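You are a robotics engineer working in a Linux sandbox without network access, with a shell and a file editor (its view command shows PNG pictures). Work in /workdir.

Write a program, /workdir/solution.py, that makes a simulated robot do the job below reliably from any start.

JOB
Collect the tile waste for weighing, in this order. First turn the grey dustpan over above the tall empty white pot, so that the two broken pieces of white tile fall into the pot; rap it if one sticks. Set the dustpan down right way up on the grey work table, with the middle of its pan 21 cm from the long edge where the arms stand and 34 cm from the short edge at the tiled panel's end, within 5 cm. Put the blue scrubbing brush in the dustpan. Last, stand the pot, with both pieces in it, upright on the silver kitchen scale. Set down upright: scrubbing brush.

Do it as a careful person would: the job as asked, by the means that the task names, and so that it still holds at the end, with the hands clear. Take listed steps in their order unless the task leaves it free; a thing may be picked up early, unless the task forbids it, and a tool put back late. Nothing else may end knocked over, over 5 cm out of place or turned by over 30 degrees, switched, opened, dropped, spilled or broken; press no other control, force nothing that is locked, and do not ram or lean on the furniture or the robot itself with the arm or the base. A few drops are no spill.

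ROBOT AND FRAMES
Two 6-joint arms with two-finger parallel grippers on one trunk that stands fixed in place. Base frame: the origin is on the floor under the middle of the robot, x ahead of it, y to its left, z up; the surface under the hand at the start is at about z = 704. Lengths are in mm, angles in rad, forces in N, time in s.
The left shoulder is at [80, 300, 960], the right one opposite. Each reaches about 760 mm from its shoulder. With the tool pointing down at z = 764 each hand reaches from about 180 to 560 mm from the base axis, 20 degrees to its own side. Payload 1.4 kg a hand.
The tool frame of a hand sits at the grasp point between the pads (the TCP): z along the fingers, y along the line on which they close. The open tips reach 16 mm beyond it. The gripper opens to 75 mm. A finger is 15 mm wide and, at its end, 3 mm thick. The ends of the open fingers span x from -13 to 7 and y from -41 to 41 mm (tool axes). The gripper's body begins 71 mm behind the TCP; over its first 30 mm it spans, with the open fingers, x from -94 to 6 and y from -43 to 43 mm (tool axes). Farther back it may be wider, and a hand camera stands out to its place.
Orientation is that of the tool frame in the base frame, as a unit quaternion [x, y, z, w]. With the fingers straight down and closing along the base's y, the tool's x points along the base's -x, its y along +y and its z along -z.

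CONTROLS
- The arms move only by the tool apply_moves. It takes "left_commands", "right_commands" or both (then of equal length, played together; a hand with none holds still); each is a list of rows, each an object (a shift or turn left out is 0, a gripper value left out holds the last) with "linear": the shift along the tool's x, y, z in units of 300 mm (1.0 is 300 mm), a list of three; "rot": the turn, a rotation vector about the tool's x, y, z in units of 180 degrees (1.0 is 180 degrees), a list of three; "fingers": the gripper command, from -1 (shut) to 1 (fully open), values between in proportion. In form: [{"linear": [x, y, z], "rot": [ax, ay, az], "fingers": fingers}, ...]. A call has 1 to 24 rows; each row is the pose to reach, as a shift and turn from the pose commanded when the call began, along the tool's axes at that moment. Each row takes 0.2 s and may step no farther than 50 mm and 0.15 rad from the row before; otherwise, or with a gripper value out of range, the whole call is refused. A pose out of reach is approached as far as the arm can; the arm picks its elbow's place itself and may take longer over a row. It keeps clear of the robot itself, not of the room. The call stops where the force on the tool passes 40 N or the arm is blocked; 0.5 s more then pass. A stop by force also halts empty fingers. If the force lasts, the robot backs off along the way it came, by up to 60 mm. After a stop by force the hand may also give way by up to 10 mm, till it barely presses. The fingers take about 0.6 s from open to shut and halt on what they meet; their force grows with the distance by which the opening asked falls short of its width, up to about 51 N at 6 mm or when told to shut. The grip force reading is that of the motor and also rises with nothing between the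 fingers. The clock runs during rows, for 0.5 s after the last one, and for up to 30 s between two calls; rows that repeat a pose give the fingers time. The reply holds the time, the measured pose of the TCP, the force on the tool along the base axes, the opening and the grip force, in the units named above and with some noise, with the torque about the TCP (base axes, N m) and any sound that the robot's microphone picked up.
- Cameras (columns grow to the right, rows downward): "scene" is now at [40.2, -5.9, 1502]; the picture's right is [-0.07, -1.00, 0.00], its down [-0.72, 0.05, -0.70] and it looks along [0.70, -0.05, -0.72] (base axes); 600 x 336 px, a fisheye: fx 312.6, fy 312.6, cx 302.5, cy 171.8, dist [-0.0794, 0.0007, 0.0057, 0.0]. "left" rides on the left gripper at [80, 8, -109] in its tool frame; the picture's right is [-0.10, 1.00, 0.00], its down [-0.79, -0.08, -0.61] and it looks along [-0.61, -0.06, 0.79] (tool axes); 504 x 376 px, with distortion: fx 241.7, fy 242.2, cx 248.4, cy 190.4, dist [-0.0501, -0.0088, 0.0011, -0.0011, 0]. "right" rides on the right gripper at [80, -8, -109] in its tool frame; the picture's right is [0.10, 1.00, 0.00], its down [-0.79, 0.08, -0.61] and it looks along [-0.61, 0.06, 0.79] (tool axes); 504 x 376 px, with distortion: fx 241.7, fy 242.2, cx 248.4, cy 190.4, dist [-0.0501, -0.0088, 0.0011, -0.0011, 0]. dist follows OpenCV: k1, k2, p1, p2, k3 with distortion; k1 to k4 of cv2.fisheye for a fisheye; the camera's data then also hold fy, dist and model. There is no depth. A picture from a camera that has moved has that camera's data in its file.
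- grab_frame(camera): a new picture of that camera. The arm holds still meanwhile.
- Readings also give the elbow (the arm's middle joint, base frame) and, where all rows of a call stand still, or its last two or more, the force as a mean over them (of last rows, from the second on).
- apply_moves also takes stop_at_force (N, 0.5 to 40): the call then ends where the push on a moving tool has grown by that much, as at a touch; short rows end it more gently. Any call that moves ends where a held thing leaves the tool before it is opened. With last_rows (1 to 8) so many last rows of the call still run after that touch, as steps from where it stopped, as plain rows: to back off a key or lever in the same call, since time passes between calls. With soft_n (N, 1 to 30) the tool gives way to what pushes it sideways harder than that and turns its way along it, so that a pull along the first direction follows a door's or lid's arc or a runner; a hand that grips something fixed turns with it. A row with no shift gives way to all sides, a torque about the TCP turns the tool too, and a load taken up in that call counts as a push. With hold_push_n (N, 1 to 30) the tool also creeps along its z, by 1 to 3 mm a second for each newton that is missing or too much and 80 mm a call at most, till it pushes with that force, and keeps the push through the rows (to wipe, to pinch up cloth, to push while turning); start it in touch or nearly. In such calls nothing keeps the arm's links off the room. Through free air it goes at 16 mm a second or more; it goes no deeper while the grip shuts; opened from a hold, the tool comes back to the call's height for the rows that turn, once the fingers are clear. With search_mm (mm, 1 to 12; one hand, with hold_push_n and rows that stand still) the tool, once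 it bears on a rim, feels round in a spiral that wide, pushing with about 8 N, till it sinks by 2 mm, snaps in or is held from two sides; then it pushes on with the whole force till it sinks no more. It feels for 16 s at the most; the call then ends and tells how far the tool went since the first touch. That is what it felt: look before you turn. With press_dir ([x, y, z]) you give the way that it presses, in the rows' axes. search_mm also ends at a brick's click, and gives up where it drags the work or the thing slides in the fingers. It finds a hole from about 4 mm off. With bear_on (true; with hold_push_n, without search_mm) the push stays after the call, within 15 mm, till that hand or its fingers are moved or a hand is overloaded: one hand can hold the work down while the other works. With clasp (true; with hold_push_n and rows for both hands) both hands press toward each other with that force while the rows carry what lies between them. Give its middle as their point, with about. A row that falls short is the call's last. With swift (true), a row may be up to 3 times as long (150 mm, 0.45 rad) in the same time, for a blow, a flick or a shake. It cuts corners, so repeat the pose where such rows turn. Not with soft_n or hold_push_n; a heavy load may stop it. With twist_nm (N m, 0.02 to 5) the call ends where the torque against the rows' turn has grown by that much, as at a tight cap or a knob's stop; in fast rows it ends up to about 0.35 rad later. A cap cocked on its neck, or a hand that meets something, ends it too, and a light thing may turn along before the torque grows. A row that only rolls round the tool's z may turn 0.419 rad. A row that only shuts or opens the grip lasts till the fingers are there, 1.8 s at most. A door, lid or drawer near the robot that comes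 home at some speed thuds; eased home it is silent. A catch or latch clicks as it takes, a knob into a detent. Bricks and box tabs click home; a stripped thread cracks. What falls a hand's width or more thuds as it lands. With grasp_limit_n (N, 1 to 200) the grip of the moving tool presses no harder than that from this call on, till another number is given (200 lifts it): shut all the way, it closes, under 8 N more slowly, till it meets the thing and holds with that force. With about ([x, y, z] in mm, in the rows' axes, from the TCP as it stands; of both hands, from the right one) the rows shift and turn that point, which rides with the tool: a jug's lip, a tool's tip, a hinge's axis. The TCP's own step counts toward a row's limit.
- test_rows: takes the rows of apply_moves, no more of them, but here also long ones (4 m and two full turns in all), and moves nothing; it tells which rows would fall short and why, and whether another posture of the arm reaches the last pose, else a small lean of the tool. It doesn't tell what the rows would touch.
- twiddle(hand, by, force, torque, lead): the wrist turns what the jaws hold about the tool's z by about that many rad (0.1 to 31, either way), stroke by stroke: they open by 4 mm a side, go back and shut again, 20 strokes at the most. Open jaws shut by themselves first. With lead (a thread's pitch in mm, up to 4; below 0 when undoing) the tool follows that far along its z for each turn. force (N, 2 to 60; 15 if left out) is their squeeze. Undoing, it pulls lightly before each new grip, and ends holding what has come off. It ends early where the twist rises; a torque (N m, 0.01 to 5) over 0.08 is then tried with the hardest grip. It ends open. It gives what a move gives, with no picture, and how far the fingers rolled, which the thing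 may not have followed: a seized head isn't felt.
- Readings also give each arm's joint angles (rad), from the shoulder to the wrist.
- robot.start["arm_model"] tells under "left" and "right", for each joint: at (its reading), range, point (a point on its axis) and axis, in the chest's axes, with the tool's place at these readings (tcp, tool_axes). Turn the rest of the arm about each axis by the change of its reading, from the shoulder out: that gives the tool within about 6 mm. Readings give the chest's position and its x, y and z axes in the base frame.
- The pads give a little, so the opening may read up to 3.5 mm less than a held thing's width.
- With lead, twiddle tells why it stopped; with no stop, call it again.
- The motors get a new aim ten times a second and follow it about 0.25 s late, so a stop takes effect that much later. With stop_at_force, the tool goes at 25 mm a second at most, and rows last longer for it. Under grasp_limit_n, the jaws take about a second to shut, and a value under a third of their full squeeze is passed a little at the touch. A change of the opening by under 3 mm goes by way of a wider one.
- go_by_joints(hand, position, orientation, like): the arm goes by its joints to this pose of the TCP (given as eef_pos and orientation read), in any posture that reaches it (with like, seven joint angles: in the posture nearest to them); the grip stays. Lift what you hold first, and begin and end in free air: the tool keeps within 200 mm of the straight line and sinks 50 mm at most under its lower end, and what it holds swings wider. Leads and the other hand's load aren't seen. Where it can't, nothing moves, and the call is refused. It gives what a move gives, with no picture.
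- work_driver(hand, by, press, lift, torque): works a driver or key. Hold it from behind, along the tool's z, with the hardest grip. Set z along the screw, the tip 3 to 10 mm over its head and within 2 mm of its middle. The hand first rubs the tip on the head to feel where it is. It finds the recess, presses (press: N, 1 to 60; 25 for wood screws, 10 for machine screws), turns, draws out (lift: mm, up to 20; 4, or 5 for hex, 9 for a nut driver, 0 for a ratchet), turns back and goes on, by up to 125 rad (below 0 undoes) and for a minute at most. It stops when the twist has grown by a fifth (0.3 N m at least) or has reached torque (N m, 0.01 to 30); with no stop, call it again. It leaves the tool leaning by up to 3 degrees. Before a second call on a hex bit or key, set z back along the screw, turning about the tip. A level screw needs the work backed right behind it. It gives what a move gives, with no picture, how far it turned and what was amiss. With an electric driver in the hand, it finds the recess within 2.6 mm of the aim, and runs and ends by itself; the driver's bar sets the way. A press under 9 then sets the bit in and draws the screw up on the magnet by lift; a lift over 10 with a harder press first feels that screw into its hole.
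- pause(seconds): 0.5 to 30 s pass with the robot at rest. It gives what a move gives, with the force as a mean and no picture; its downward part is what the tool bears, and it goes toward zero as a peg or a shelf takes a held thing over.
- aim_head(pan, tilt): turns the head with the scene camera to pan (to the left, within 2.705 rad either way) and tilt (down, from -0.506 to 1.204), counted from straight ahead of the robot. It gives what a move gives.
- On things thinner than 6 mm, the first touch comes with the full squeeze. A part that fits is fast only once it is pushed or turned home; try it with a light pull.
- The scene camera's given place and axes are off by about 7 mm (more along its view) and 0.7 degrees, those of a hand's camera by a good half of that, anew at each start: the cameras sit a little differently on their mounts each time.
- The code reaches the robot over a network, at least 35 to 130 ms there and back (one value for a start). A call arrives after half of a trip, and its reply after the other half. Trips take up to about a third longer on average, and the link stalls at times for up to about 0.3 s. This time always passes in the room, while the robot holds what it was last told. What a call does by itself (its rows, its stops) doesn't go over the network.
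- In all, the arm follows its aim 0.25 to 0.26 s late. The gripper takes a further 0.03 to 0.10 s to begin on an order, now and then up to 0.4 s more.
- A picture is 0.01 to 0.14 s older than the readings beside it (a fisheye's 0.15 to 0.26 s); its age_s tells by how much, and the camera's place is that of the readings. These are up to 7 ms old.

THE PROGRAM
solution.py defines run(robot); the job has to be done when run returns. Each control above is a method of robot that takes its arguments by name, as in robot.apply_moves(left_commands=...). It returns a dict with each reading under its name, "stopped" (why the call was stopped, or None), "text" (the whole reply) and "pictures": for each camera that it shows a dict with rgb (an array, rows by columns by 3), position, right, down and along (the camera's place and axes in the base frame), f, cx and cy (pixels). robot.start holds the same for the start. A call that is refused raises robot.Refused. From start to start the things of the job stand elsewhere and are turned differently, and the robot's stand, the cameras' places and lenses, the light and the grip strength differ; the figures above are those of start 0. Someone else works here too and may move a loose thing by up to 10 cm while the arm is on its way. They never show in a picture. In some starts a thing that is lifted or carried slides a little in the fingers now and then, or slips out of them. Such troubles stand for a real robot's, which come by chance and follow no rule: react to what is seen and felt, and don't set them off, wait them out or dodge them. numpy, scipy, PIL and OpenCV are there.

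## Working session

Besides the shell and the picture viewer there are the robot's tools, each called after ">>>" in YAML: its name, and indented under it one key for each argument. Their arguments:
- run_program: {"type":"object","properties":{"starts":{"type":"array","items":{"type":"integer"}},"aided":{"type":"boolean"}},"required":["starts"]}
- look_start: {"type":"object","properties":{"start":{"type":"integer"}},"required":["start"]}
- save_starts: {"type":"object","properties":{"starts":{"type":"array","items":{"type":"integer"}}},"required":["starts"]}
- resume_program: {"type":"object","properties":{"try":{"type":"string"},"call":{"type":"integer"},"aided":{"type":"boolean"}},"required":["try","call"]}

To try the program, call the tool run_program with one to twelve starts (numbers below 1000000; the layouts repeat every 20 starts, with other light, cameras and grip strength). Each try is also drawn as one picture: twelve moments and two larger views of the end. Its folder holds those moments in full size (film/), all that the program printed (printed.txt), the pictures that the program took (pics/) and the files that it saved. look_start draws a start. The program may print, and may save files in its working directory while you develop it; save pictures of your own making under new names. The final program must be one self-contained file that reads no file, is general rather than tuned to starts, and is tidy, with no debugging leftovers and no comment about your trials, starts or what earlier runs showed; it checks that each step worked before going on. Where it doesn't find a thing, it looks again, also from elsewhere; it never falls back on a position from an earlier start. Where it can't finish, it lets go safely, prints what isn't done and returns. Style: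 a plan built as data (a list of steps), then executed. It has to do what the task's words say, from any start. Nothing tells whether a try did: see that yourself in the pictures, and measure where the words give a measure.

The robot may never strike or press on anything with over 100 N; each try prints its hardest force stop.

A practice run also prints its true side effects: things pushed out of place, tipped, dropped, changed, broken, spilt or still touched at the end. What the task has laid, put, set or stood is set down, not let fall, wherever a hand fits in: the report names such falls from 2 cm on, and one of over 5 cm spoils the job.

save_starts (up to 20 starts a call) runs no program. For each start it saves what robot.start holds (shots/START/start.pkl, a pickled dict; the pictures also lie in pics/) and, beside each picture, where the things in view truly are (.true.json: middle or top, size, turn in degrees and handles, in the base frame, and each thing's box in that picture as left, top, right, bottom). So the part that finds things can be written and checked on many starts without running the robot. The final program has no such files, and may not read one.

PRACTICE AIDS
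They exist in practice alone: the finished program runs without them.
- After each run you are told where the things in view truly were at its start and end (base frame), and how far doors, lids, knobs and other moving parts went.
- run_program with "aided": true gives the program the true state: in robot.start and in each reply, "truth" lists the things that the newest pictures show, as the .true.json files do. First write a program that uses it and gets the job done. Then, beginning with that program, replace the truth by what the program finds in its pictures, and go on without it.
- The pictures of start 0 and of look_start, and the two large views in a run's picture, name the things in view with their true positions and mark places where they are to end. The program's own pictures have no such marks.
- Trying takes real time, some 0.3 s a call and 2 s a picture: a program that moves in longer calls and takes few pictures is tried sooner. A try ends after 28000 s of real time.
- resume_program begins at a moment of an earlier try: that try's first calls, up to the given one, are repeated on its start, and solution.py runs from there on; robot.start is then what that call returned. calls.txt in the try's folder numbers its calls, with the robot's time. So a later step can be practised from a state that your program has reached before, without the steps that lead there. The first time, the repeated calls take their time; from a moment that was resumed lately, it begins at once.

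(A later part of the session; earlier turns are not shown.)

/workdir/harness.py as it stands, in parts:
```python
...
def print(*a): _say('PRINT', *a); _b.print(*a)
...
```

>>> run_program:
  starts: [90,104,106,107]
  aided: true

```text
start 90: the program ran to its end; ended at 207 s after 136 calls; force stops 0; side effects: none; picture: runs/025_start90/film.png
truly, at the start (base frame, mm): dustpan middle [492.0, 84.0, 736.0], turned 0.0 degrees; mixing pot middle [493.0, -184.0, 769.0], turned -103.0 degrees; broken tile piece middle [600.0, 41.0, 714.0], turned -90.0 degrees; broken tile piece middle [512.0, 49.0, 711.0], turned -90.0 degrees; work table front strip top [430.0, -120.0, 704.0], turned -90.0 degrees; scrubbing brush middle [445.0, 402.0, 746.0], turned -156.0 degrees; dustpan top [530.0, 84.0, 709.0], turned 0.0 degrees; kitchen scale pan top [448.0, -386.0, 722.0], turned -90.0 degrees; kitchen scale middle [430.0, -386.0, 713.0], turned -90.0 degrees; kitchen scale tare button middle [344.0, -441.0, 723.0], slid to -0.0 (shut 0.0, open 2.0); rubber mallet middle [650.0, -296.0, 733.0], turned -87.0 degrees; tiling sponge middle [680.0, 375.0, 727.0]
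truly, at the end (base frame, mm): dustpan middle [476.0, 140.0, 736.0], turned -1.0 degrees; mixing pot middle [454.0, -394.0, 787.0], turned -136.0 degrees; work table front strip top [430.0, -120.0, 704.0], turned -90.0 degrees; scrubbing brush middle [514.0, 139.0, 750.0], turned -105.0 degrees; dustpan top [514.0, 140.0, 709.0], turned -1.0 degrees; kitchen scale pan top [448.0, -386.0, 722.0], turned -90.0 degrees; kitchen scale tare button middle [344.0, -441.0, 723.0], slid to -0.0 (shut 0.0, open 2.0); lifter lever middle [409.0, -790.0, 766.0], turned to 48.0 degrees (shut 48.0, open 0.0); kitchen scale middle [430.0, -386.0, 713.0], turned -90.0 degrees; suction lifter middle [430.0, -790.0, 760.0], turned -90.0 degrees
truly, parts that move: kitchen scale tare button slides from 0 (shut) to 2 (open) mm: -0 at the start, -0 to -0 on the way, -0 at the end; lifter lever turns from 48 (shut) to 0 (open) degrees: 48 at the start, 48 to 48 on the way, 48 at the end
Done.

start 104: the program ran to its end; ended at 162 s after 99 calls; force stops 0; side effects: none; picture: runs/025_start104/film.png
truly, at the start (base frame, mm): dustpan middle [476.0, 150.0, 736.0], turned 0.0 degrees; mixing pot middle [442.0, -82.0, 769.0], turned 146.0 degrees; broken tile piece middle [584.0, 107.0, 714.0], turned -90.0 degrees; broken tile piece middle [496.0, 115.0, 711.0], turned -90.0 degrees; work table front strip top [380.0, -20.0, 704.0], turned -90.0 degrees; scrubbing brush middle [354.0, 495.0, 746.0], turned 179.0 degrees; dustpan top [514.0, 150.0, 709.0], turned 0.0 degrees; kitchen scale pan top [432.0, -320.0, 722.0], turned -90.0 degrees; kitchen scale middle [414.0, -320.0, 713.0], turned -90.0 degrees; kitchen scale tare button middle [328.0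, -375.0, 723.0], slid to -0.0 (shut 0.0, open 2.0); rubber mallet middle [634.0, -230.0, 733.0], turned -87.0 degrees; tiling sponge middle [630.0, 475.0, 727.0]; notched spreader middle [600.0, -574.0, 739.0], turned -86.0 degrees; lifter lever middle [359.0, -690.0, 766.0], turned to 48.0 degrees (shut 48.0, open 0.0); suction lifter middle [380.0, -690.0, 760.0], turned -90.0 degrees
truly, at the end (base frame, mm): dustpan middle [416.0, 240.0, 736.0], turned -1.0 degrees; mixing pot middle [445.0, -328.0, 787.0], turned 108.0 degrees; work table front strip top [380.0, -20.0, 704.0], turned -90.0 degrees; scrubbing brush middle [454.0, 235.0, 750.0], turned 89.0 degrees; dustpan top [454.0, 240.0, 709.0], turned -1.0 degrees; lifter lever middle [359.0, -690.0, 766.0], turned to 48.0 degrees (shut 48.0, open 0.0); suction lifter middle [380.0, -690.0, 760.0], turned -90.0 degrees; grout float middle [380.0, -870.0, 739.0], turned -98.0 degrees; kitchen scale middle [414.0, -320.0, 713.0], turned -90.0 degrees; notched spreader middle [600.0, -574.0, 739.0], turned -86.0 degrees
truly, parts that move: kitchen scale tare button slides from 0 (shut) to 2 (open) mm: -0 at the start, -0 to -0 on the way, -0 at the end; lifter lever turns from 48 (shut) to 0 (open) degrees: 48 at the start, 48 to 48 on the way, 48 at the end
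Done.

start 106: the program ran to its end; ended at 188 s after 113 calls; force stops 0; side effects: none; picture: runs/025_start106/film.png
truly, at the start (base frame, mm): dustpan middle [542.0, 197.0, 736.0], turned 0.0 degrees; mixing pot middle [498.0, -72.0, 769.0], turned 143.0 degrees; broken tile piece middle [650.0, 154.0, 714.0], turned -90.0 degrees; broken tile piece middle [562.0, 162.0, 711.0], turned -90.0 degrees; work table front strip top [480.0, -70.0, 704.0], turned -90.0 degrees; scrubbing brush middle [509.0, 456.0, 746.0], turned 118.0 degrees; dustpan top [580.0, 197.0, 709.0], turned 0.0 degrees; kitchen scale pan top [498.0, -273.0, 722.0], turned -90.0 degrees; kitchen scale tare button middle [394.0, -328.0, 723.0], slid to -0.0 (shut 0.0, open 2.0); kitchen scale middle [480.0, -273.0, 713.0], turned -90.0 degrees; rubber mallet middle [700.0, -183.0, 733.0], turned -87.0 degrees; tiling sponge middle [730.0, 425.0, 727.0]
truly, at the end (base frame, mm): dustpan middle [523.0, 191.0, 736.0], turned 0.0 degrees; mixing pot middle [508.0, -278.0, 787.0], turned 115.0 degrees; work table front strip top [480.0, -70.0, 704.0], turned -90.0 degrees; scrubbing brush middle [561.0, 192.0, 750.0], turned 105.0 degrees; dustpan top [561.0, 191.0, 709.0], turned 0.0 degrees; lifter lever middle [459.0, -740.0, 766.0], turned to 48.0 degrees (shut 48.0, open 0.0); suction lifter middle [480.0, -740.0, 760.0], turned -90.0 degrees
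truly, parts that move: kitchen scale tare button slides from 0 (shut) to 2 (open) mm: -0 at the start, -0 to -0 on the way, -0 at the end; lifter lever turns from 48 (shut) to 0 (open) degrees: 48 at the start, 48 to 48 on the way, 48 at the end
Trouble: the brush is not where it was.
Done.

start 107: the program ran to its end; ended at 174 s after 105 calls; force stops 0; side effects: none; picture: runs/025_start107/film.png
truly, at the start (base frame, mm): dustpan middle [475.0, 100.0, 736.0], turned 0.0 degrees; mixing pot middle [436.0, -132.0, 769.0], turned 167.0 degrees; broken tile piece middle [583.0, 57.0, 714.0], turned -90.0 degrees; broken tile piece middle [495.0, 65.0, 711.0], turned -90.0 degrees; work table front strip top [380.0, -70.0, 704.0], turned -90.0 degrees; scrubbing brush middle [329.0, 386.0, 746.0], turned -167.0 degrees; dustpan top [513.0, 100.0, 709.0], turned 0.0 degrees; kitchen scale pan top [431.0, -370.0, 722.0], turned -90.0 degrees; kitchen scale middle [413.0, -370.0, 713.0], turned -90.0 degrees; kitchen scale tare button middle [327.0, -425.0, 723.0], slid to -0.0 (shut 0.0, open 2.0); rubber mallet middle [633.0, -280.0, 733.0], turned -87.0 degrees; tiling sponge middle [630.0, 425.0, 727.0]; notched spreader middle [600.0, -624.0, 739.0], turned -86.0 degrees
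truly, at the end (base frame, mm): dustpan middle [424.0, 192.0, 736.0], turned -1.0 degrees; mixing pot middle [444.0, -378.0, 787.0], turned 125.0 degrees; work table front strip top [380.0, -70.0, 704.0], turned -90.0 degrees; scrubbing brush middle [462.0, 192.0, 750.0], turned 90.0 degrees; dustpan top [462.0, 192.0, 709.0], turned -1.0 degrees; lifter lever middle [359.0, -740.0, 766.0], turned to 48.0 degrees (shut 48.0, open 0.0); suction lifter middle [380.0, -740.0, 760.0], turned -90.0 degrees; kitchen scale middle [413.0, -370.0, 713.0], turned -90.0 degrees; notched spreader middle [600.0, -624.0, 739.0], turned -86.0 degrees
truly, parts that move: kitchen scale tare button slides from 0 (shut) to 2 (open) mm: -0 at the start, -0 to -0 on the way, -0 at the end; lifter lever turns from 48 (shut) to 0 (open) degrees: 48 at the start, 48 to 48 on the way, 48 at the end
Done.
```

```bash
cd /workdir; cat > chk.py <<'E'
import pickle,glob,sys,re,numpy as np
np.set_printoptions(precision=0,suppress=True)
for r in sorted(sum([glob.glob('runs/'+p+'*') for p in sys.argv[1:]],[])):
    try: L=pickle.load(open(r+'/log.pkl','rb'))
    except Exception as e: print(r,'no log'); continue
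    K={};P={}
    for e in L:
        K.update(e['truth'])
        for n in('tri','quad'):
            if n in e['truth'] and 'mixing pot' in K: P[n]=np.array(K[n]['centre'])-K['mixing pot']['centre']
    txt=open(r+'/full.txt').read()
    tr=[l[6:].replace('Trouble: the ','') for l in txt.split('\n') if l.startswith('PRINT')]
    lows={n:min([float(m) for m in re.findall(r'fit %s q (\S+)'%n,txt)] or [9]) for n in('dustpan','pot','brush','scale')}
    s=r[5:]
    if K:
        g=np.array(K['work table front strip top']['top'])+(70,270,5)
        inp={n:('in' if np.hypot(*p[:2])<60 and p[2]<20 else str(p)) for n,p in P.items()}
        s+=f" {inp.get('tri')} {inp.get('quad')} pan{(K['dustpan top']['top']-g)[:2]} br{np.array(K['scrubbing brush']['centre'])-K['dustpan top']['top']}t{K['scrubbing brush'].get('tilt')} pot{np.array(K['mixing pot']['centre'])-K['kitchen scale pan top']['top']}"
    print(s,'q',*lows.values(),'reach',txt.count('out of reach'),'|',*tr)
E
python3 chk.py 025
```

```text
025_start104 in in pan[  4. -10.] br[ 0. -5. 41.]t0 pot[13. -8. 65.] q 0.67 0.5 0.67 0.92 reach 0 | Done.
025_start106 in in pan[11. -9.] br[ 0.  1. 41.]t0 pot[10. -5. 65.] q 0.69 0.56 0.38 0.89 reach 0 | brush is not where it was. Done.
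025_start107 in in pan[12. -8.] br[ 0.  0. 41.]t0 pot[13. -8. 65.] q 0.71 0.55 0.61 0.87 reach 0 | Done.
025_start90 in in pan[ 14. -10.] br[ 0. -1. 41.]t0 pot[ 6. -8. 65.] q 0.67 0.52 0.62 0.83 reach 0 | Done.
```

>>> run_program:
  starts: [109,110,111,112,116,117,118,119,120,121,122,123]
  aided: true

```text
start 109: the program ran to its end; ended at 204 s after 136 calls; force stops 0; side effects: none; picture: runs/026_start109/film.png
truly, at the start (base frame, mm): dustpan middle [527.0, 100.0, 736.0], turned 0.0 degrees; mixing pot middle [522.0, -185.0, 769.0], turned 5.0 degrees; broken tile piece middle [635.0, 57.0, 714.0], turned -90.0 degrees; broken tile piece middle [547.0, 65.0, 711.0], turned -90.0 degrees; work table front strip top [430.0, -70.0, 704.0], turned -90.0 degrees; scrubbing brush middle [413.0, 446.0, 746.0], turned 59.0 degrees; dustpan top [565.0, 100.0, 709.0], turned 0.0 degrees; kitchen scale pan top [483.0, -370.0, 722.0], turned -90.0 degrees; kitchen scale middle [465.0, -370.0, 713.0], turned -90.0 degrees; kitchen scale tare button middle [379.0, -425.0, 723.0], slid to -0.0 (shut 0.0, open 2.0); rubber mallet middle [685.0, -280.0, 733.0], turned -87.0 degrees; tiling sponge middle [680.0, 425.0, 727.0]; notched spreader middle [650.0, -624.0, 739.0], turned -86.0 degrees
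truly, at the end (base frame, mm): dustpan middle [464.0, 190.0, 736.0], turned 0.0 degrees; mixing pot middle [490.0, -377.0, 787.0], turned -31.0 degrees; work table front strip top [430.0, -70.0, 704.0], turned -90.0 degrees; scrubbing brush middle [499.0, 186.0, 750.0], turned 90.0 degrees; dustpan top [502.0, 189.0, 709.0], turned 0.0 degrees; kitchen scale pan top [483.0, -370.0, 722.0], turned -90.0 degrees; lifter lever middle [409.0, -740.0, 766.0], turned to 48.0 degrees (shut 48.0, open 0.0); kitchen scale tare button middle [379.0, -425.0, 723.0], slid to -0.0 (shut 0.0, open 2.0); suction lifter middle [430.0, -740.0, 760.0], turned -90.0 degrees; kitchen scale middle [465.0, -370.0, 713.0], turned -90.0 degrees
truly, parts that move: kitchen scale tare button slides from 0 (shut) to 2 (open) mm: -0 at the start, -0 to -0 on the way, -0 at the end; lifter lever turns from 48 (shut) to 0 (open) degrees: 48 at the start, 48 to 48 on the way, 48 at the end
Done.

start 110: the program ran to its end; ended at 198 s after 126 calls; force stops 0; side effects: none; picture: runs/026_start110/film.png
truly, at the start (base frame, mm): dustpan middle [492.0, 84.0, 736.0], turned 0.0 degrees; mixing pot middle [493.0, -184.0, 769.0], turned -103.0 degrees; broken tile piece middle [600.0, 41.0, 714.0], turned -90.0 degrees; broken tile piece middle [512.0, 49.0, 711.0], turned -90.0 degrees; work table front strip top [430.0, -120.0, 704.0], turned -90.0 degrees; scrubbing brush middle [445.0, 402.0, 746.0], turned -156.0 degrees; dustpan top [530.0, 84.0, 709.0], turned 0.0 degrees; kitchen scale pan top [448.0, -386.0, 722.0], turned -90.0 degrees; kitchen scale middle [430.0, -386.0, 713.0], turned -90.0 degrees; kitchen scale tare button middle [344.0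, -441.0, 723.0], slid to -0.0 (shut 0.0, open 2.0); rubber mallet middle [650.0, -296.0, 733.0], turned -87.0 degrees; tiling sponge middle [680.0, 375.0, 727.0]
truly, at the end (base frame, mm): dustpan middle [473.0, 140.0, 736.0], turned 0.0 degrees; mixing pot middle [454.0, -393.0, 787.0], turned -127.0 degrees; work table front strip top [430.0, -120.0, 704.0], turned -90.0 degrees; scrubbing brush middle [509.0, 138.0, 750.0], turned -106.0 degrees; dustpan top [510.0, 140.0, 709.0], turned 0.0 degrees; kitchen scale pan top [448.0, -386.0, 722.0], turned -90.0 degrees; kitchen scale tare button middle [344.0, -441.0, 723.0], slid to -0.0 (shut 0.0, open 2.0); lifter lever middle [409.0, -790.0, 766.0], turned to 48.0 degrees (shut 48.0, open 0.0); kitchen scale middle [430.0, -386.0, 713.0], turned -90.0 degrees; suction lifter middle [430.0, -790.0, 760.0], turned -90.0 degrees
truly, parts that move: kitchen scale tare button slides from 0 (shut) to 2 (open) mm: -0 at the start, -0 to -0 on the way, -0 at the end; lifter lever turns from 48 (shut) to 0 (open) degrees: 48 at the start, 48 to 48 on the way, 48 at the end
Done.

start 111: the program ran to its end; ended at 180 s after 107 calls; force stops 0; side effects: none; picture: runs/026_start111/film.png
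truly, at the start (base frame, mm): dustpan middle [492.0, 197.0, 736.0], turned 0.0 degrees; mixing pot middle [478.0, -55.0, 769.0], turned -155.0 degrees; broken tile piece middle [600.0, 154.0, 714.0], turned -90.0 degrees; broken tile piece middle [512.0, 162.0, 711.0], turned -90.0 degrees; work table front strip top [430.0, -20.0, 704.0], turned -90.0 degrees; scrubbing brush middle [388.0, 485.0, 746.0], turned 135.0 degrees; dustpan top [530.0, 197.0, 709.0], turned 0.0 degrees; kitchen scale pan top [448.0, -273.0, 722.0], turned -90.0 degrees; kitchen scale tare button middle [344.0, -328.0, 723.0], slid to -0.0 (shut 0.0, open 2.0); kitchen scale middle [430.0, -273.0, 713.0], turned -90.0 degrees; rubber mallet middle [650.0, -183.0, 733.0], turned -87.0 degrees; tiling sponge middle [680.0, 475.0, 727.0]; notched spreader middle [650.0, -574.0, 739.0], turned -86.0 degrees; lifter lever middle [409.0, -690.0, 766.0], turned to 48.0 degrees (shut 48.0, open 0.0); suction lifter middle [430.0, -690.0, 760.0], turned -90.0 degrees
truly, at the end (base frame, mm): dustpan middle [469.0, 241.0, 736.0], turned -1.0 degrees; mixing pot middle [456.0, -280.0, 787.0], turned 175.0 degrees; work table front strip top [430.0, -20.0, 704.0], turned -90.0 degrees; scrubbing brush middle [504.0, 241.0, 750.0], turned 90.0 degrees; dustpan top [507.0, 241.0, 709.0], turned -1.0 degrees; lifter lever middle [409.0, -690.0, 766.0], turned to 48.0 degrees (shut 48.0, open 0.0); suction lifter middle [430.0, -690.0, 760.0], turned -90.0 degrees; grout float middle [430.0, -870.0, 739.0], turned -98.0 degrees
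truly, parts that move: kitchen scale tare button slides from 0 (shut) to 2 (open) mm: -0 at the start, -0 to -0 on the way, -0 at the end; lifter lever turns from 48 (shut) to 0 (open) degrees: 48 at the start, 48 to 48 on the way, 48 at the end
Done.

start 112: the program ran to its end; ended at 202 s after 133 calls; force stops 0; side effects: none; picture: runs/026_start112/film.png
truly, at the start (base frame, mm): dustpan middle [522.0, 100.0, 736.0], turned 0.0 degrees; mixing pot middle [507.0, -147.0, 769.0], turned 30.0 degrees; broken tile piece middle [630.0, 57.0, 714.0], turned -90.0 degrees; broken tile piece middle [542.0, 65.0, 711.0], turned -90.0 degrees; work table front strip top [430.0, -70.0, 704.0], turned -90.0 degrees; scrubbing brush middle [489.0, 437.0, 746.0], turned 166.0 degrees; dustpan top [560.0, 100.0, 709.0], turned 0.0 degrees; kitchen scale pan top [478.0, -370.0, 722.0], turned -90.0 degrees; kitchen scale middle [460.0, -370.0, 713.0], turned -90.0 degrees; kitchen scale tare button middle [374.0, -425.0, 723.0], slid to -0.0 (shut 0.0, open 2.0); rubber mallet middle [680.0, -280.0, 733.0], turned -87.0 degrees; tiling sponge middle [680.0, 425.0, 727.0]; notched spreader middle [650.0, -624.0, 739.0], turned -86.0 degrees
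truly, at the end (base frame, mm): dustpan middle [464.0, 189.0, 736.0], turned -1.0 degrees; mixing pot middle [487.0, -378.0, 787.0], turned -18.0 degrees; work table front strip top [430.0, -70.0, 704.0], turned -90.0 degrees; scrubbing brush middle [504.0, 185.0, 750.0], turned 89.0 degrees; dustpan top [501.0, 189.0, 709.0], turned -1.0 degrees; lifter lever middle [409.0, -740.0, 766.0], turned to 48.0 degrees (shut 48.0, open 0.0); suction lifter middle [430.0, -740.0, 760.0], turned -90.0 degrees; kitchen scale middle [460.0, -370.0, 713.0], turned -90.0 degrees
truly, parts that move: kitchen scale tare button slides from 0 (shut) to 2 (open) mm: -0 at the start, -0 to -0 on the way, -0 at the end; lifter lever turns from 48 (shut) to 0 (open) degrees: 48 at the start, 48 to 48 on the way, 48 at the end
Done.

start 116: the program ran to its end; ended at 219 s after 131 calls; force stops 0; side effects: none; picture: runs/026_start116/film.png
truly, at the start (base frame, mm): dustpan middle [542.0, 100.0, 736.0], turned 0.0 degrees; mixing pot middle [504.0, -151.0, 769.0], turned 180.0 degrees; broken tile piece middle [650.0, 57.0, 714.0], turned -90.0 degrees; broken tile piece middle [562.0, 65.0, 711.0], turned -90.0 degrees; work table front strip top [430.0, -70.0, 704.0], turned -90.0 degrees; scrubbing brush middle [345.0, 441.0, 746.0], turned 109.0 degrees; dustpan top [580.0, 100.0, 709.0], turned 0.0 degrees; kitchen scale pan top [498.0, -370.0, 722.0], turned -90.0 degrees; kitchen scale middle [480.0, -370.0, 713.0], turned -90.0 degrees; kitchen scale tare button middle [394.0, -425.0, 723.0], slid to -0.0 (shut 0.0, open 2.0); tiling sponge middle [680.0, 425.0, 727.0]; rubber mallet middle [700.0, -280.0, 733.0], turned -87.0 degrees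; notched spreader middle [650.0, -624.0, 739.0], turned -86.0 degrees
truly, at the end (base frame, mm): dustpan middle [459.0, 186.0, 736.0], turned 0.0 degrees; mixing pot middle [502.0, -374.0, 787.0], turned 152.0 degrees; work table front strip top [430.0, -70.0, 704.0], turned -90.0 degrees; scrubbing brush middle [499.0, 181.0, 750.0], turned 90.0 degrees; dustpan top [497.0, 186.0, 709.0], turned 0.0 degrees; kitchen scale pan top [498.0, -370.0, 722.0], turned -90.0 degrees; lifter lever middle [409.0, -740.0, 766.0], turned to 48.0 degrees (shut 48.0, open 0.0); kitchen scale tare button middle [394.0, -425.0, 723.0], slid to -0.0 (shut 0.0, open 2.0); suction lifter middle [430.0, -740.0, 760.0], turned -90.0 degrees; kitchen scale middle [480.0, -370.0, 713.0], turned -90.0 degrees
truly, parts that move: kitchen scale tare button slides from 0 (shut) to 2 (open) mm: -0 at the start, -0 to -0 on the way, -0 at the end; lifter lever turns from 48 (shut) to 0 (open) degrees: 48 at the start, 48 to 48 on the way, 48 at the end
Trouble: the brush is not where it was.
Done.

start 117: the program ran to its end; ended at 228 s after 139 calls; force stops 0; side effects: none; picture: runs/026_start117/film.png
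truly, at the start (base frame, mm): dustpan middle [492.0, 136.0, 736.0], turned 0.0 degrees; mixing pot middle [488.0, -117.0, 769.0], turned 79.0 degrees; broken tile piece middle [600.0, 93.0, 714.0], turned -90.0 degrees; broken tile piece middle [512.0, 101.0, 711.0], turned -90.0 degrees; work table front strip top [430.0, -70.0, 704.0], turned -90.0 degrees; scrubbing brush middle [492.0, 430.0, 746.0], turned 168.0 degrees; dustpan top [530.0, 136.0, 709.0], turned 0.0 degrees; kitchen scale pan top [448.0, -334.0, 722.0], turned -90.0 degrees; kitchen scale middle [430.0, -334.0, 713.0], turned -90.0 degrees; kitchen scale tare button middle [344.0, -389.0, 723.0], slid to -0.0 (shut 0.0, open 2.0); rubber mallet middle [650.0, -244.0, 733.0], turned -87.0 degrees; tiling sponge middle [680.0, 425.0, 727.0]; notched spreader middle [650.0, -624.0, 739.0], turned -86.0 degrees
truly, at the end (base frame, mm): dustpan middle [470.0, 192.0, 736.0], turned 0.0 degrees; mixing pot middle [461.0, -342.0, 787.0], turned 37.0 degrees; broken tile piece middle [496.0, -367.0, 757.0], turned -74.0 degrees; work table front strip top [430.0, -70.0, 704.0], turned -90.0 degrees; scrubbing brush middle [514.0, 191.0, 750.0], turned -89.0 degrees; dustpan top [508.0, 192.0, 709.0], turned 0.0 degrees; lifter lever middle [409.0, -740.0, 766.0], turned to 48.0 degrees (shut 48.0, open 0.0); suction lifter middle [430.0, -740.0, 760.0], turned -90.0 degrees; kitchen scale middle [430.0, -334.0, 713.0], turned -90.0 degrees
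truly, parts that move: kitchen scale tare button slides from 0 (shut) to 2 (open) mm: -0 at the start, -0 to -0 on the way, -0 at the end; lifter lever turns from 48 (shut) to 0 (open) degrees: 48 at the start, 48 to 48 on the way, 48 at the end
Trouble: the brush is not where it was.
Done.

start 118: the program ran to its end; ended at 188 s after 114 calls; force stops 0; side effects: none; picture: runs/026_start118/film.png
truly, at the start (base frame, mm): dustpan middle [442.0, 86.0, 736.0], turned 0.0 degrees; mixing pot middle [397.0, -187.0, 769.0], turned -161.0 degrees; broken tile piece middle [550.0, 43.0, 714.0], turned -90.0 degrees; broken tile piece middle [462.0, 51.0, 711.0], turned -90.0 degrees; work table front strip top [380.0, -120.0, 704.0], turned -90.0 degrees; scrubbing brush middle [455.0, 410.0, 746.0], turned 18.0 degrees; dustpan top [480.0, 86.0, 709.0], turned 0.0 degrees; kitchen scale pan top [398.0, -384.0, 722.0], turned -90.0 degrees; kitchen scale middle [380.0, -384.0, 713.0], turned -90.0 degrees; kitchen scale tare button middle [294.0, -439.0, 723.0], slid to -0.0 (shut 0.0, open 2.0); rubber mallet middle [600.0, -294.0, 733.0], turned -87.0 degrees; tiling sponge middle [630.0, 375.0, 727.0]; notched spreader middle [600.0, -674.0, 739.0], turned -86.0 degrees
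truly, at the end (base frame, mm): dustpan middle [416.0, 136.0, 736.0], turned 0.0 degrees; mixing pot middle [411.0, -393.0, 787.0], turned 155.0 degrees; broken tile piece middle [420.0, -403.0, 737.0], turned -75.0 degrees; work table front strip top [380.0, -120.0, 704.0], turned -90.0 degrees; scrubbing brush middle [455.0, 133.0, 750.0], turned -91.0 degrees; dustpan top [454.0, 136.0, 709.0], turned 0.0 degrees; lifter lever middle [359.0, -790.0, 766.0], turned to 48.0 degrees (shut 48.0, open 0.0); kitchen scale middle [380.0, -384.0, 713.0], turned -90.0 degrees; suction lifter middle [380.0, -790.0, 760.0], turned -90.0 degrees; notched spreader middle [600.0, -674.0, 739.0], turned -86.0 degrees
truly, parts that move: kitchen scale tare button slides from 0 (shut) to 2 (open) mm: -0 at the start, -0 to -0 on the way, -0 at the end; lifter lever turns from 48 (shut) to 0 (open) degrees: 48 at the start, 48 to 48 on the way, 48 at the end
Trouble: the pot is not where it was.
Done.

start 119: the program ran to its end; ended at 310 s after 184 calls; force stops 0; side effects: none; picture: runs/026_start119/film.png
truly, at the start (base frame, mm): dustpan middle [410.0, 100.0, 736.0], turned 0.0 degrees; mixing pot middle [400.0, -128.0, 769.0], turned -98.0 degrees; broken tile piece middle [518.0, 57.0, 714.0], turned -90.0 degrees; broken tile piece middle [430.0, 65.0, 711.0], turned -90.0 degrees; work table front strip top [380.0, -70.0, 704.0], turned -90.0 degrees; scrubbing brush middle [326.0, 437.0, 746.0], turned -144.0 degrees; dustpan top [448.0, 100.0, 709.0], turned 0.0 degrees; kitchen scale pan top [366.0, -370.0, 722.0], turned -90.0 degrees; kitchen scale middle [348.0, -370.0, 713.0], turned -90.0 degrees; rubber mallet middle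 [568.0, -280.0, 733.0], turned -87.0 degrees; kitchen scale tare button middle [262.0, -425.0, 723.0], slid to -0.0 (shut 0.0, open 2.0); tiling sponge middle [630.0, 425.0, 727.0]; notched spreader middle [600.0, -624.0, 739.0], turned -86.0 degrees
truly, at the end (base frame, mm): dustpan middle [421.0, 195.0, 736.0], turned 0.0 degrees; mixing pot middle [401.0, -127.0, 769.0], turned -100.0 degrees; broken tile piece middle [406.0, -137.0, 712.0], turned -141.0 degrees; broken tile piece middle [393.0, -131.0, 719.0], turned -108.0 degrees; work table front strip top [380.0, -70.0, 704.0], turned -90.0 degrees; scrubbing brush middle [435.0, 404.0, 746.0], turned -147.0 degrees; dustpan top [459.0, 195.0, 709.0], turned 0.0 degrees; kitchen scale pan top [366.0, -370.0, 722.0], turned -90.0 degrees; lifter lever middle [359.0, -740.0, 766.0], turned to 48.0 degrees (shut 48.0, open 0.0); suction lifter middle [380.0, -740.0, 760.0], turned -90.0 degrees; kitchen scale middle [348.0, -370.0, 713.0], turned -90.0 degrees; notched spreader middle [600.0, -624.0, 739.0], turned -86.0 degrees
truly, parts that move: kitchen scale tare button slides from 0 (shut) to 2 (open) mm: -0 at the start, -0 to -0 on the way, -0 at the end; lifter lever turns from 48 (shut) to 0 (open) degrees: 48 at the start, 48 to 48 on the way, 48 at the end
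Trouble: the brush has shifted in the fingers.
Trouble: the brush is not where it was.
Trouble: the brush has shifted in the fingers.
Trouble: the brush has shifted in the fingers.
Trouble: the brush has shifted in the fingers.
Trouble: the brush has shifted in the fingers.
Not done: put the brush in the dustpan; stand the pot on the scale

start 120: the program ran to its end; ended at 176 s after 108 calls; force stops 0; side effects: none; picture: runs/026_start120/film.png
truly, at the start (base frame, mm): dustpan middle [442.0, 205.0, 736.0], turned 0.0 degrees; mixing pot middle [442.0, -35.0, 769.0], turned -3.0 degrees; broken tile piece middle [550.0, 162.0, 714.0], turned -90.0 degrees; broken tile piece middle [462.0, 170.0, 711.0], turned -90.0 degrees; work table front strip top [380.0, -20.0, 704.0], turned -90.0 degrees; scrubbing brush middle [342.0, 474.0, 746.0], turned -160.0 degrees; dustpan top [480.0, 205.0, 709.0], turned 0.0 degrees; kitchen scale pan top [398.0, -265.0, 722.0], turned -90.0 degrees; kitchen scale middle [380.0, -265.0, 713.0], turned -90.0 degrees; kitchen scale tare button middle [294.0, -320.0, 723.0], slid to -0.0 (shut 0.0, open 2.0); rubber mallet middle [600.0, -175.0, 733.0], turned -87.0 degrees; tiling sponge middle [630.0, 475.0, 727.0]; notched spreader middle [600.0, -574.0, 739.0], turned -86.0 degrees; suction lifter middle [380.0, -690.0, 760.0], turned -90.0 degrees
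truly, at the end (base frame, mm): dustpan middle [421.0, 241.0, 736.0], turned -1.0 degrees; mixing pot middle [409.0, -271.0, 787.0], turned -35.0 degrees; broken tile piece middle [422.0, -276.0, 737.0], turned -147.0 degrees; work table front strip top [380.0, -20.0, 704.0], turned -90.0 degrees; scrubbing brush middle [457.0, 239.0, 750.0], turned 90.0 degrees; dustpan top [459.0, 241.0, 709.0], turned -1.0 degrees; lifter lever middle [359.0, -690.0, 766.0], turned to 48.0 degrees (shut 48.0, open 0.0); suction lifter middle [380.0, -690.0, 760.0], turned -90.0 degrees; grout float middle [380.0, -870.0, 739.0], turned -98.0 degrees
truly, parts that move: kitchen scale tare button slides from 0 (shut) to 2 (open) mm: -0 at the start, -0 to -0 on the way, -0 at the end; lifter lever turns from 48 (shut) to 0 (open) degrees: 48 at the start, 48 to 48 on the way, 48 at the end
Done.

start 121: the program ran to its end; ended at 350 s after 201 calls; force stops 0; side effects: scrubbing brush was let fall 5 cm into its place; picture: runs/026_start121/film.png
truly, at the start (base frame, mm): dustpan middle [542.0, 70.0, 736.0], turned 0.0 degrees; mixing pot middle [516.0, -196.0, 769.0], turned -126.0 degrees; broken tile piece middle [650.0, 27.0, 714.0], turned -90.0 degrees; broken tile piece middle [562.0, 35.0, 711.0], turned -90.0 degrees; work table front strip top [480.0, -70.0, 704.0], turned -90.0 degrees; scrubbing brush middle [520.0, 443.0, 746.0], turned 116.0 degrees; dustpan top [580.0, 70.0, 709.0], turned 0.0 degrees; kitchen scale pan top [498.0, -400.0, 722.0], turned -90.0 degrees; kitchen scale middle [480.0, -400.0, 713.0], turned -90.0 degrees; kitchen scale tare button middle [394.0, -455.0, 723.0], slid to -0.0 (shut 0.0, open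 2.0); rubber mallet middle [700.0, -310.0, 733.0], turned -87.0 degrees; tiling sponge middle [730.0, 425.0, 727.0]
truly, at the end (base frame, mm): dustpan middle [517.0, 191.0, 736.0], turned -1.0 degrees; mixing pot middle [436.0, -135.0, 769.0], turned -116.0 degrees; broken tile piece middle [451.0, -139.0, 719.0], turned 100.0 degrees; work table front strip top [480.0, -70.0, 704.0], turned -90.0 degrees; scrubbing brush middle [497.0, 423.0, 746.0], turned 59.0 degrees; dustpan top [555.0, 190.0, 709.0], turned -1.0 degrees; kitchen scale pan top [498.0, -400.0, 722.0], turned -90.0 degrees; kitchen scale tare button middle [394.0, -455.0, 723.0], slid to -0.0 (shut 0.0, open 2.0); lifter lever middle [459.0, -740.0, 766.0], turned to 48.0 degrees (shut 48.0, open 0.0); suction lifter middle [480.0, -740.0, 760.0], turned -90.0 degrees; kitchen scale middle [480.0, -400.0, 713.0], turned -90.0 degrees
truly, parts that move: kitchen scale tare button slides from 0 (shut) to 2 (open) mm: -0 at the start, -0 to -0 on the way, -0 at the end; lifter lever turns from 48 (shut) to 0 (open) degrees: 48 at the start, 48 to 48 on the way, 48 at the end
Trouble: the brush left the fingers.
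Trouble: the left arm cannot follow its way.
Trouble: the left arm cannot follow its way.
Trouble: the left arm cannot follow its way.
Trouble: the left arm cannot follow its way.
Trouble: the brush left the fingers.
Not done: put the brush in the dustpan; stand the pot on the scale

start 122: the program ran to its end; ended at 195 s after 119 calls; force stops 0; side effects: none; picture: runs/026_start122/film.png
truly, at the start (base frame, mm): dustpan middle [442.0, 148.0, 736.0], turned 0.0 degrees; mixing pot middle [438.0, -151.0, 769.0], turned 176.0 degrees; broken tile piece middle [550.0, 105.0, 714.0], turned -90.0 degrees; broken tile piece middle [462.0, 113.0, 711.0], turned -90.0 degrees; work table front strip top [380.0, -70.0, 704.0], turned -90.0 degrees; scrubbing brush middle [320.0, 444.0, 746.0], turned -31.0 degrees; dustpan top [480.0, 148.0, 709.0], turned 0.0 degrees; kitchen scale pan top [398.0, -322.0, 722.0], turned -90.0 degrees; kitchen scale middle [380.0, -322.0, 713.0], turned -90.0 degrees; kitchen scale tare button middle [294.0, -377.0, 723.0], slid to -0.0 (shut 0.0, open 2.0); rubber mallet middle [600.0, -232.0, 733.0], turned -87.0 degrees; tiling sponge middle [630.0, 425.0, 727.0]; notched spreader middle [600.0, -624.0, 739.0], turned -86.0 degrees
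truly, at the end (base frame, mm): dustpan middle [427.0, 191.0, 736.0], turned -1.0 degrees; mixing pot middle [411.0, -334.0, 787.0], turned 167.0 degrees; work table front strip top [380.0, -70.0, 704.0], turned -90.0 degrees; scrubbing brush middle [464.0, 192.0, 750.0], turned -89.0 degrees; dustpan top [465.0, 191.0, 709.0], turned -1.0 degrees; kitchen scale pan top [398.0, -322.0, 722.0], turned -90.0 degrees; lifter lever middle [359.0, -740.0, 766.0], turned to 48.0 degrees (shut 48.0, open 0.0); suction lifter middle [380.0, -740.0, 760.0], turned -90.0 degrees; kitchen scale middle [380.0, -322.0, 713.0], turned -90.0 degrees
truly, parts that move: kitchen scale tare button slides from 0 (shut) to 2 (open) mm: -0 at the start, -0 to -0 on the way, -0 at the end; lifter lever turns from 48 (shut) to 0 (open) degrees: 48 at the start, 48 to 48 on the way, 48 at the end
Done.

start 123: the program ran to its end; ended at 211 s after 131 calls; force stops 0; side effects: none; picture: runs/026_start123/film.png
truly, at the start (base frame, mm): dustpan middle [542.0, 15.0, 736.0], turned 0.0 degrees; mixing pot middle [500.0, -222.0, 769.0], turned 32.0 degrees; broken tile piece middle [650.0, -28.0, 714.0], turned -90.0 degrees; broken tile piece middle [562.0, -20.0, 711.0], turned -90.0 degrees; work table front strip top [480.0, -120.0, 704.0], turned -90.0 degrees; scrubbing brush middle [478.0, 392.0, 746.0], turned -26.0 degrees; dustpan top [580.0, 15.0, 709.0], turned 0.0 degrees; kitchen scale pan top [498.0, -455.0, 722.0], turned -90.0 degrees; kitchen scale middle [480.0, -455.0, 713.0], turned -90.0 degrees; kitchen scale tare button middle [394.0, -510.0, 723.0], slid to -0.0 (shut 0.0, open 2.0); tiling sponge middle [730.0, 375.0, 727.0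]; rubber mallet middle [700.0, -365.0, 733.0], turned -87.0 degrees
truly, at the end (base frame, mm): dustpan middle [527.0, 139.0, 736.0], turned -1.0 degrees; mixing pot middle [509.0, -460.0, 787.0], turned -20.0 degrees; work table front strip top [480.0, -120.0, 704.0], turned -90.0 degrees; scrubbing brush middle [588.0, 139.0, 750.0], turned -74.0 degrees; dustpan top [565.0, 139.0, 709.0], turned -1.0 degrees; kitchen scale pan top [498.0, -455.0, 722.0], turned -90.0 degrees; kitchen scale tare button middle [394.0, -510.0, 723.0], slid to -0.0 (shut 0.0, open 2.0); kitchen scale middle [480.0, -455.0, 713.0], turned -90.0 degrees; lifter lever middle [459.0, -790.0, 766.0], turned to 48.0 degrees (shut 48.0, open 0.0); suction lifter middle [480.0, -790.0, 760.0], turned -90.0 degrees
truly, parts that move: kitchen scale tare button slides from 0 (shut) to 2 (open) mm: -0 at the start, -0 to -0 on the way, -0 at the end; lifter lever turns from 48 (shut) to 0 (open) degrees: 48 at the start, 48 to 48 on the way, 48 at the end
Done.
```

```bash
cd /workdir; python3 chk.py 026; grep -n "place_brush\|fit brush\|PRINT" runs/026_start119/full.txt | cut -c1-210 | sed -n 1,36p
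```

```text
026_start109 in in pan[  2. -11.] br[-3. -3. 41.]t0 pot[ 7. -7. 65.] q 0.69 0.44 0.73 0.85 reach 0 | Done.
026_start110 in in pan[ 10. -10.] br[-1. -2. 41.]t0 pot[ 6. -7. 65.] q 0.72 0.51 0.63 0.83 reach 0 | Done.
026_start111 in in pan[ 7. -9.] br[-3.  0. 41.]t0 pot[ 8. -7. 65.] q 0.69 0.53 0.67 0.91 reach 0 | Done.
026_start112 in in pan[  1. -11.] br[ 3. -4. 41.]t0 pot[ 9. -8. 65.] q 0.68 0.48 0.6 0.82 reach 1 | Done.
026_start116 in in pan[ -3. -14.] br[ 2. -5. 41.]t0 pot[ 4. -4. 65.] q 0.67 0.45 0.14 0.91 reach 0 | brush is not where it was. Done.
026_start117 in in pan[ 8. -8.] br[ 6. -1. 41.]t0 pot[13. -8. 65.] q 0.72 0.55 0.09 0.87 reach 0 | brush is not where it was. Done.
026_start118 in in pan[  4. -14.] br[ 1. -3. 41.]t0 pot[13. -9. 65.] q 0.67 0.09 0.71 0.85 reach 0 | pot is not where it was. Done.
026_start119 in in pan[ 9. -5.] br[-15. -22. 117.]t3 pot[ 35. 243.  47.] q 0.65 0.6 0.0 9 reach 0 | brush has shifted in the fingers. brush is not where it was. brush has shifted in the fingers. brush has shifted in the fingers. brush has shifted in the fingers. brush has shifted in the fingers. Not done: put the brush in the dustpan; stand the pot on the scale
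026_start120 in in pan[ 9. -9.] br[-2. -2. 41.]t0 pot[11. -6. 65.] q 0.7 0.42 0.62 0.89 reach 0 | Done.
026_start121 in in pan[  5. -10.] br[-43. 250.  37.]t0 pot[-62. 265.  47.] q 0.69 0.49 0.62 9 reach 16 | brush left the fingers. left arm cannot follow its way. left arm cannot follow its way. left arm cannot follow its way. left arm cannot follow its way. brush left the fingers. Not done: put the brush in the dustpan; stand the pot on the scale
026_start122 in in pan[15. -9.] br[-1.  1. 41.]t0 pot[ 13. -12.  65.] q 0.65 0.57 0.73 0.94 reach 0 | Done.
026_start123 in in pan[ 15. -11.] br[23.  0. 41.]t0 pot[11. -5. 65.] q 0.63 0.5 0.63 0.73 reach 4 | Done.
104:  99.3 l place_brush/pick/fingers 2 [226.6 576.4 980.4] [60.3 -29.9 -0.5] w 65.8 F [-2 -3 -2] lag [-1 2 3 0 -0 -0] ease 0.77 0.77 
105: 102.1 l place_brush/pick/move 10 [343.1 463.1 901.6] [35.9 -0.3 -0.3] w 65.8 F [-6 -5 -1] lag [-3 2 2 0 0 0] ease 0.45 0.45 
106: 103.3 l place_brush/pick/move 3 [341.7 464.4 862.9] [36.7 -0.3 -0.1] w 65.8 F [4 1 2] lag [-4 1 -1 0 1 0] ease 0.59 0.59 
107: 104.1 l place_brush/pick/settle/move 1 [340.5 463.8 861.1] [36.7 -0.2 -0.1] w 65.8 F [2 1 1] lag [-4 0 -1 0 1 -0] ease 0.60 0.60 
108:  PIC 15 left place_brush/pick ustpan [421 195 736] t0 | ng pot [401 -127 769] t0 | brush [326 437 746] t0 | tri [406 -137 712] t0 | quad [393 -131 719] t0
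109:    fit brush q 0.77 sh 0.72 [309.7 425.3 707 ] [-147.4 -4.5 0.7] moved [-23.1 -32 2.3] 6.0
110: 105.3 l place_brush/pick/move 2 [329.6 443.2 860.7] [33.5 4.4 -0.2] w 65.8 F [2 1 1] lag [-6 -4 0 -0 1 -1] ease 0.54 0.54 
111: 106.1 l place_brush/pick/settle/move 1 [325.9 438.1 858.5] [32.3 5.4 -0.6] w 65.8 F [2 2 -0] lag [-5 -3 3 0 -0 -1] ease 0.53 0.54 
112:  PIC 16 left place_brush/pick ustpan [421 195 736] t0 | ng pot [401 -127 769] t0 | brush [326 437 746] t0 | tri [406 -137 712] t0 | quad [393 -131 719] t0
113:    fit brush q 0.75 sh 0.95 [308.2 421.6 712.5] [-147.8 -5.1 -0.5] moved [-1.5 -3.6 5.5] 1.4
114: 107.4 l place_brush/pick/move 2 [327.5 430.7 832.8] [31.7 4.6 0 ] w 65.8 F [-2 0 2] lag [-6 -2 -2 0 0 -0] ease 0.64 0.66 
115: 108.2 l place_brush/pick/settle/move 1 [325.8 430.3 826.3] [32 5 0.1] w 65.8 F [0 1 1] lag [-6 -1 -1 1 1 -0] ease 0.66 0.67 
116:  PIC 17 left place_brush/pick ustpan [421 195 736] t0 | ng pot [401 -127 769] t0 | brush [326 437 746] t0 | tri [406 -137 712] t0 | quad [393 -131 719] t0
117:    fit brush q 0.75 sh 0.97 [310.1 424.3 711.1] [-147.5 -4.3 -1.7] moved [1.8 2.6 -1.5] 1.5
118: 109.6 l place_brush/pick/move 3 [322.9 431 782 ] [32.7 4.5 1.7] w 65.8 F [0 2 2] lag [-6 -1 -2 1 1 -0] ease 0.83 0.84 
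119:  PIC 18 left place_brush/pick ustpan [421 195 736] t0 | ng pot [401 -127 769] t0 | brush [326 437 746] t0 | tri [406 -137 712] t0 | quad [393 -131 719] t0
120:    fit brush q 0.58 sh 0.95 [312.7 424.3 708.4] [-147.8 -3.9 -2.3] moved [2.6 0 -2.7] 0.8
121: 111.2 l place_brush/pick/fingers 2 [323.1 431 781 ] [32.7 4.3 2.1] w 25.6 F [1 1 2] lag [-6 -1 -1 0 1 -0] ease 0.83 0.84 
122: 113.0 l place_brush/carry/move 6 [319.3 429.6 853 ] [32.8 5.8 2.3] w 25.6 F [2 1 -3] lag [-1 0 7 1 -1 -0] ease 0.56 0.56 
123: 117.5 l place_brush/carry/move 20 [455.5 177.3 861.5] [-93.6 0.6 -4.2] w 25.6 F [-6 3 -1] lag [-5 -5 2 0 -0 -1] ease 0.35 0.35 
124:  PIC 19 scene place_brush/aim/sight_load ustpan [421 195 736] t0 | ng pot [401 -127 769] t0 | brush [451 174 826] t3 | tri [406 -137 712] t0 | quad [393 -131 719] t0
125:    fit brush q 0.00 sh 0.31 [467 218.6 785.3] [90.4 -0.6 -0.7] moved [0 0 0] 0.0
126:    fit brush q 0.00 sh 0.31 [467 218.6 785.3] [90.4 -0.6 -0.7] moved [0 0 0] 0.0
127:PRINT Trouble: the brush has shifted in the fingers.
140: 142.0 l place_brush/pick/fingers 2 [227.4 579.2 983.9] [60 -30.8 -0.1] w 65.8 F [-1 -4 -2] lag [-2 -0 4 0 0 -0] ease 0.78 0.76 
141: 144.4 l place_brush/pick/move 9 [344.2 461.8 902.6] [35.7 0.2 -0.4] w 65.8 F [-5 -4 -2] lag [-2 -1 1 1 0 0] ease 0.44 0.44 
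142: 145.6 l place_brush/pick/move 3 [347.2 464.6 867.2] [36.1 -0.6 0 ] w 65.8 F [0 1 2] lag [-5 -4 -5 0 1 0] ease 0.58 0.60 
143: 146.3 l place_brush/pick/settle/move 1 [344.5 461.4 860.6] [36.5 -0 0 ] w 65.8 F [2 0 1] lag [-6 -4 -4 0 1 -0] ease 0.59 0.61 
144:  PIC 21 left place_brush/pick ustpan [421 195 736] t0 | ng pot [401 -127 769] t0 | brush [382 424 746] t0 | tri [406 -137 712] t0 | quad [393 -131 719] t0
145:    fit brush q 0.69 sh 0.81 [365.8 408.4 711.2] [-147.5 4.1 1.6] moved [29.6 -47.1 5.8] 5.8
146: 147.8 l place_brush/pick/move 3 [359.6 410.4 859 ] [32.4 -2.8 -1.2] w 65.8 F [6 4 -1] lag [-3 -3 4 1 -1 -0] ease 0.68 0.69 
147: 148.5 l place_brush/pick/settle/move 1 [362.5 410 867.2] [32.4 -4.3 -1.5] w 65.8 F [2 1 -1] lag [-3 -2 4 0 -1 -0] ease 0.68 0.69 
148:  PIC 22 left place_brush/pick ustpan [421 195 736] t0 | ng pot [401 -127 769] t0 | brush [426 415 746] t0 | tri [406 -137 712] t0 | quad [393 -131 719] t0
149:    fit brush q 0.05 sh 0.97 [363.9 412.4 710.7] [-149.5 4.3 1 ] moved [-1.9 4 -0.5] 2.1
150:PRINT Trouble: the brush is not where it was.
157: 160.0 l place_brush/pick/fingers 2 [226.4 577.1 983.5] [60.4 -30.6 -0.4] w 65.8 F [-1 -3 -1] lag [-1 1 0 -0 -0 -0] ease 0.78 0.78 
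```

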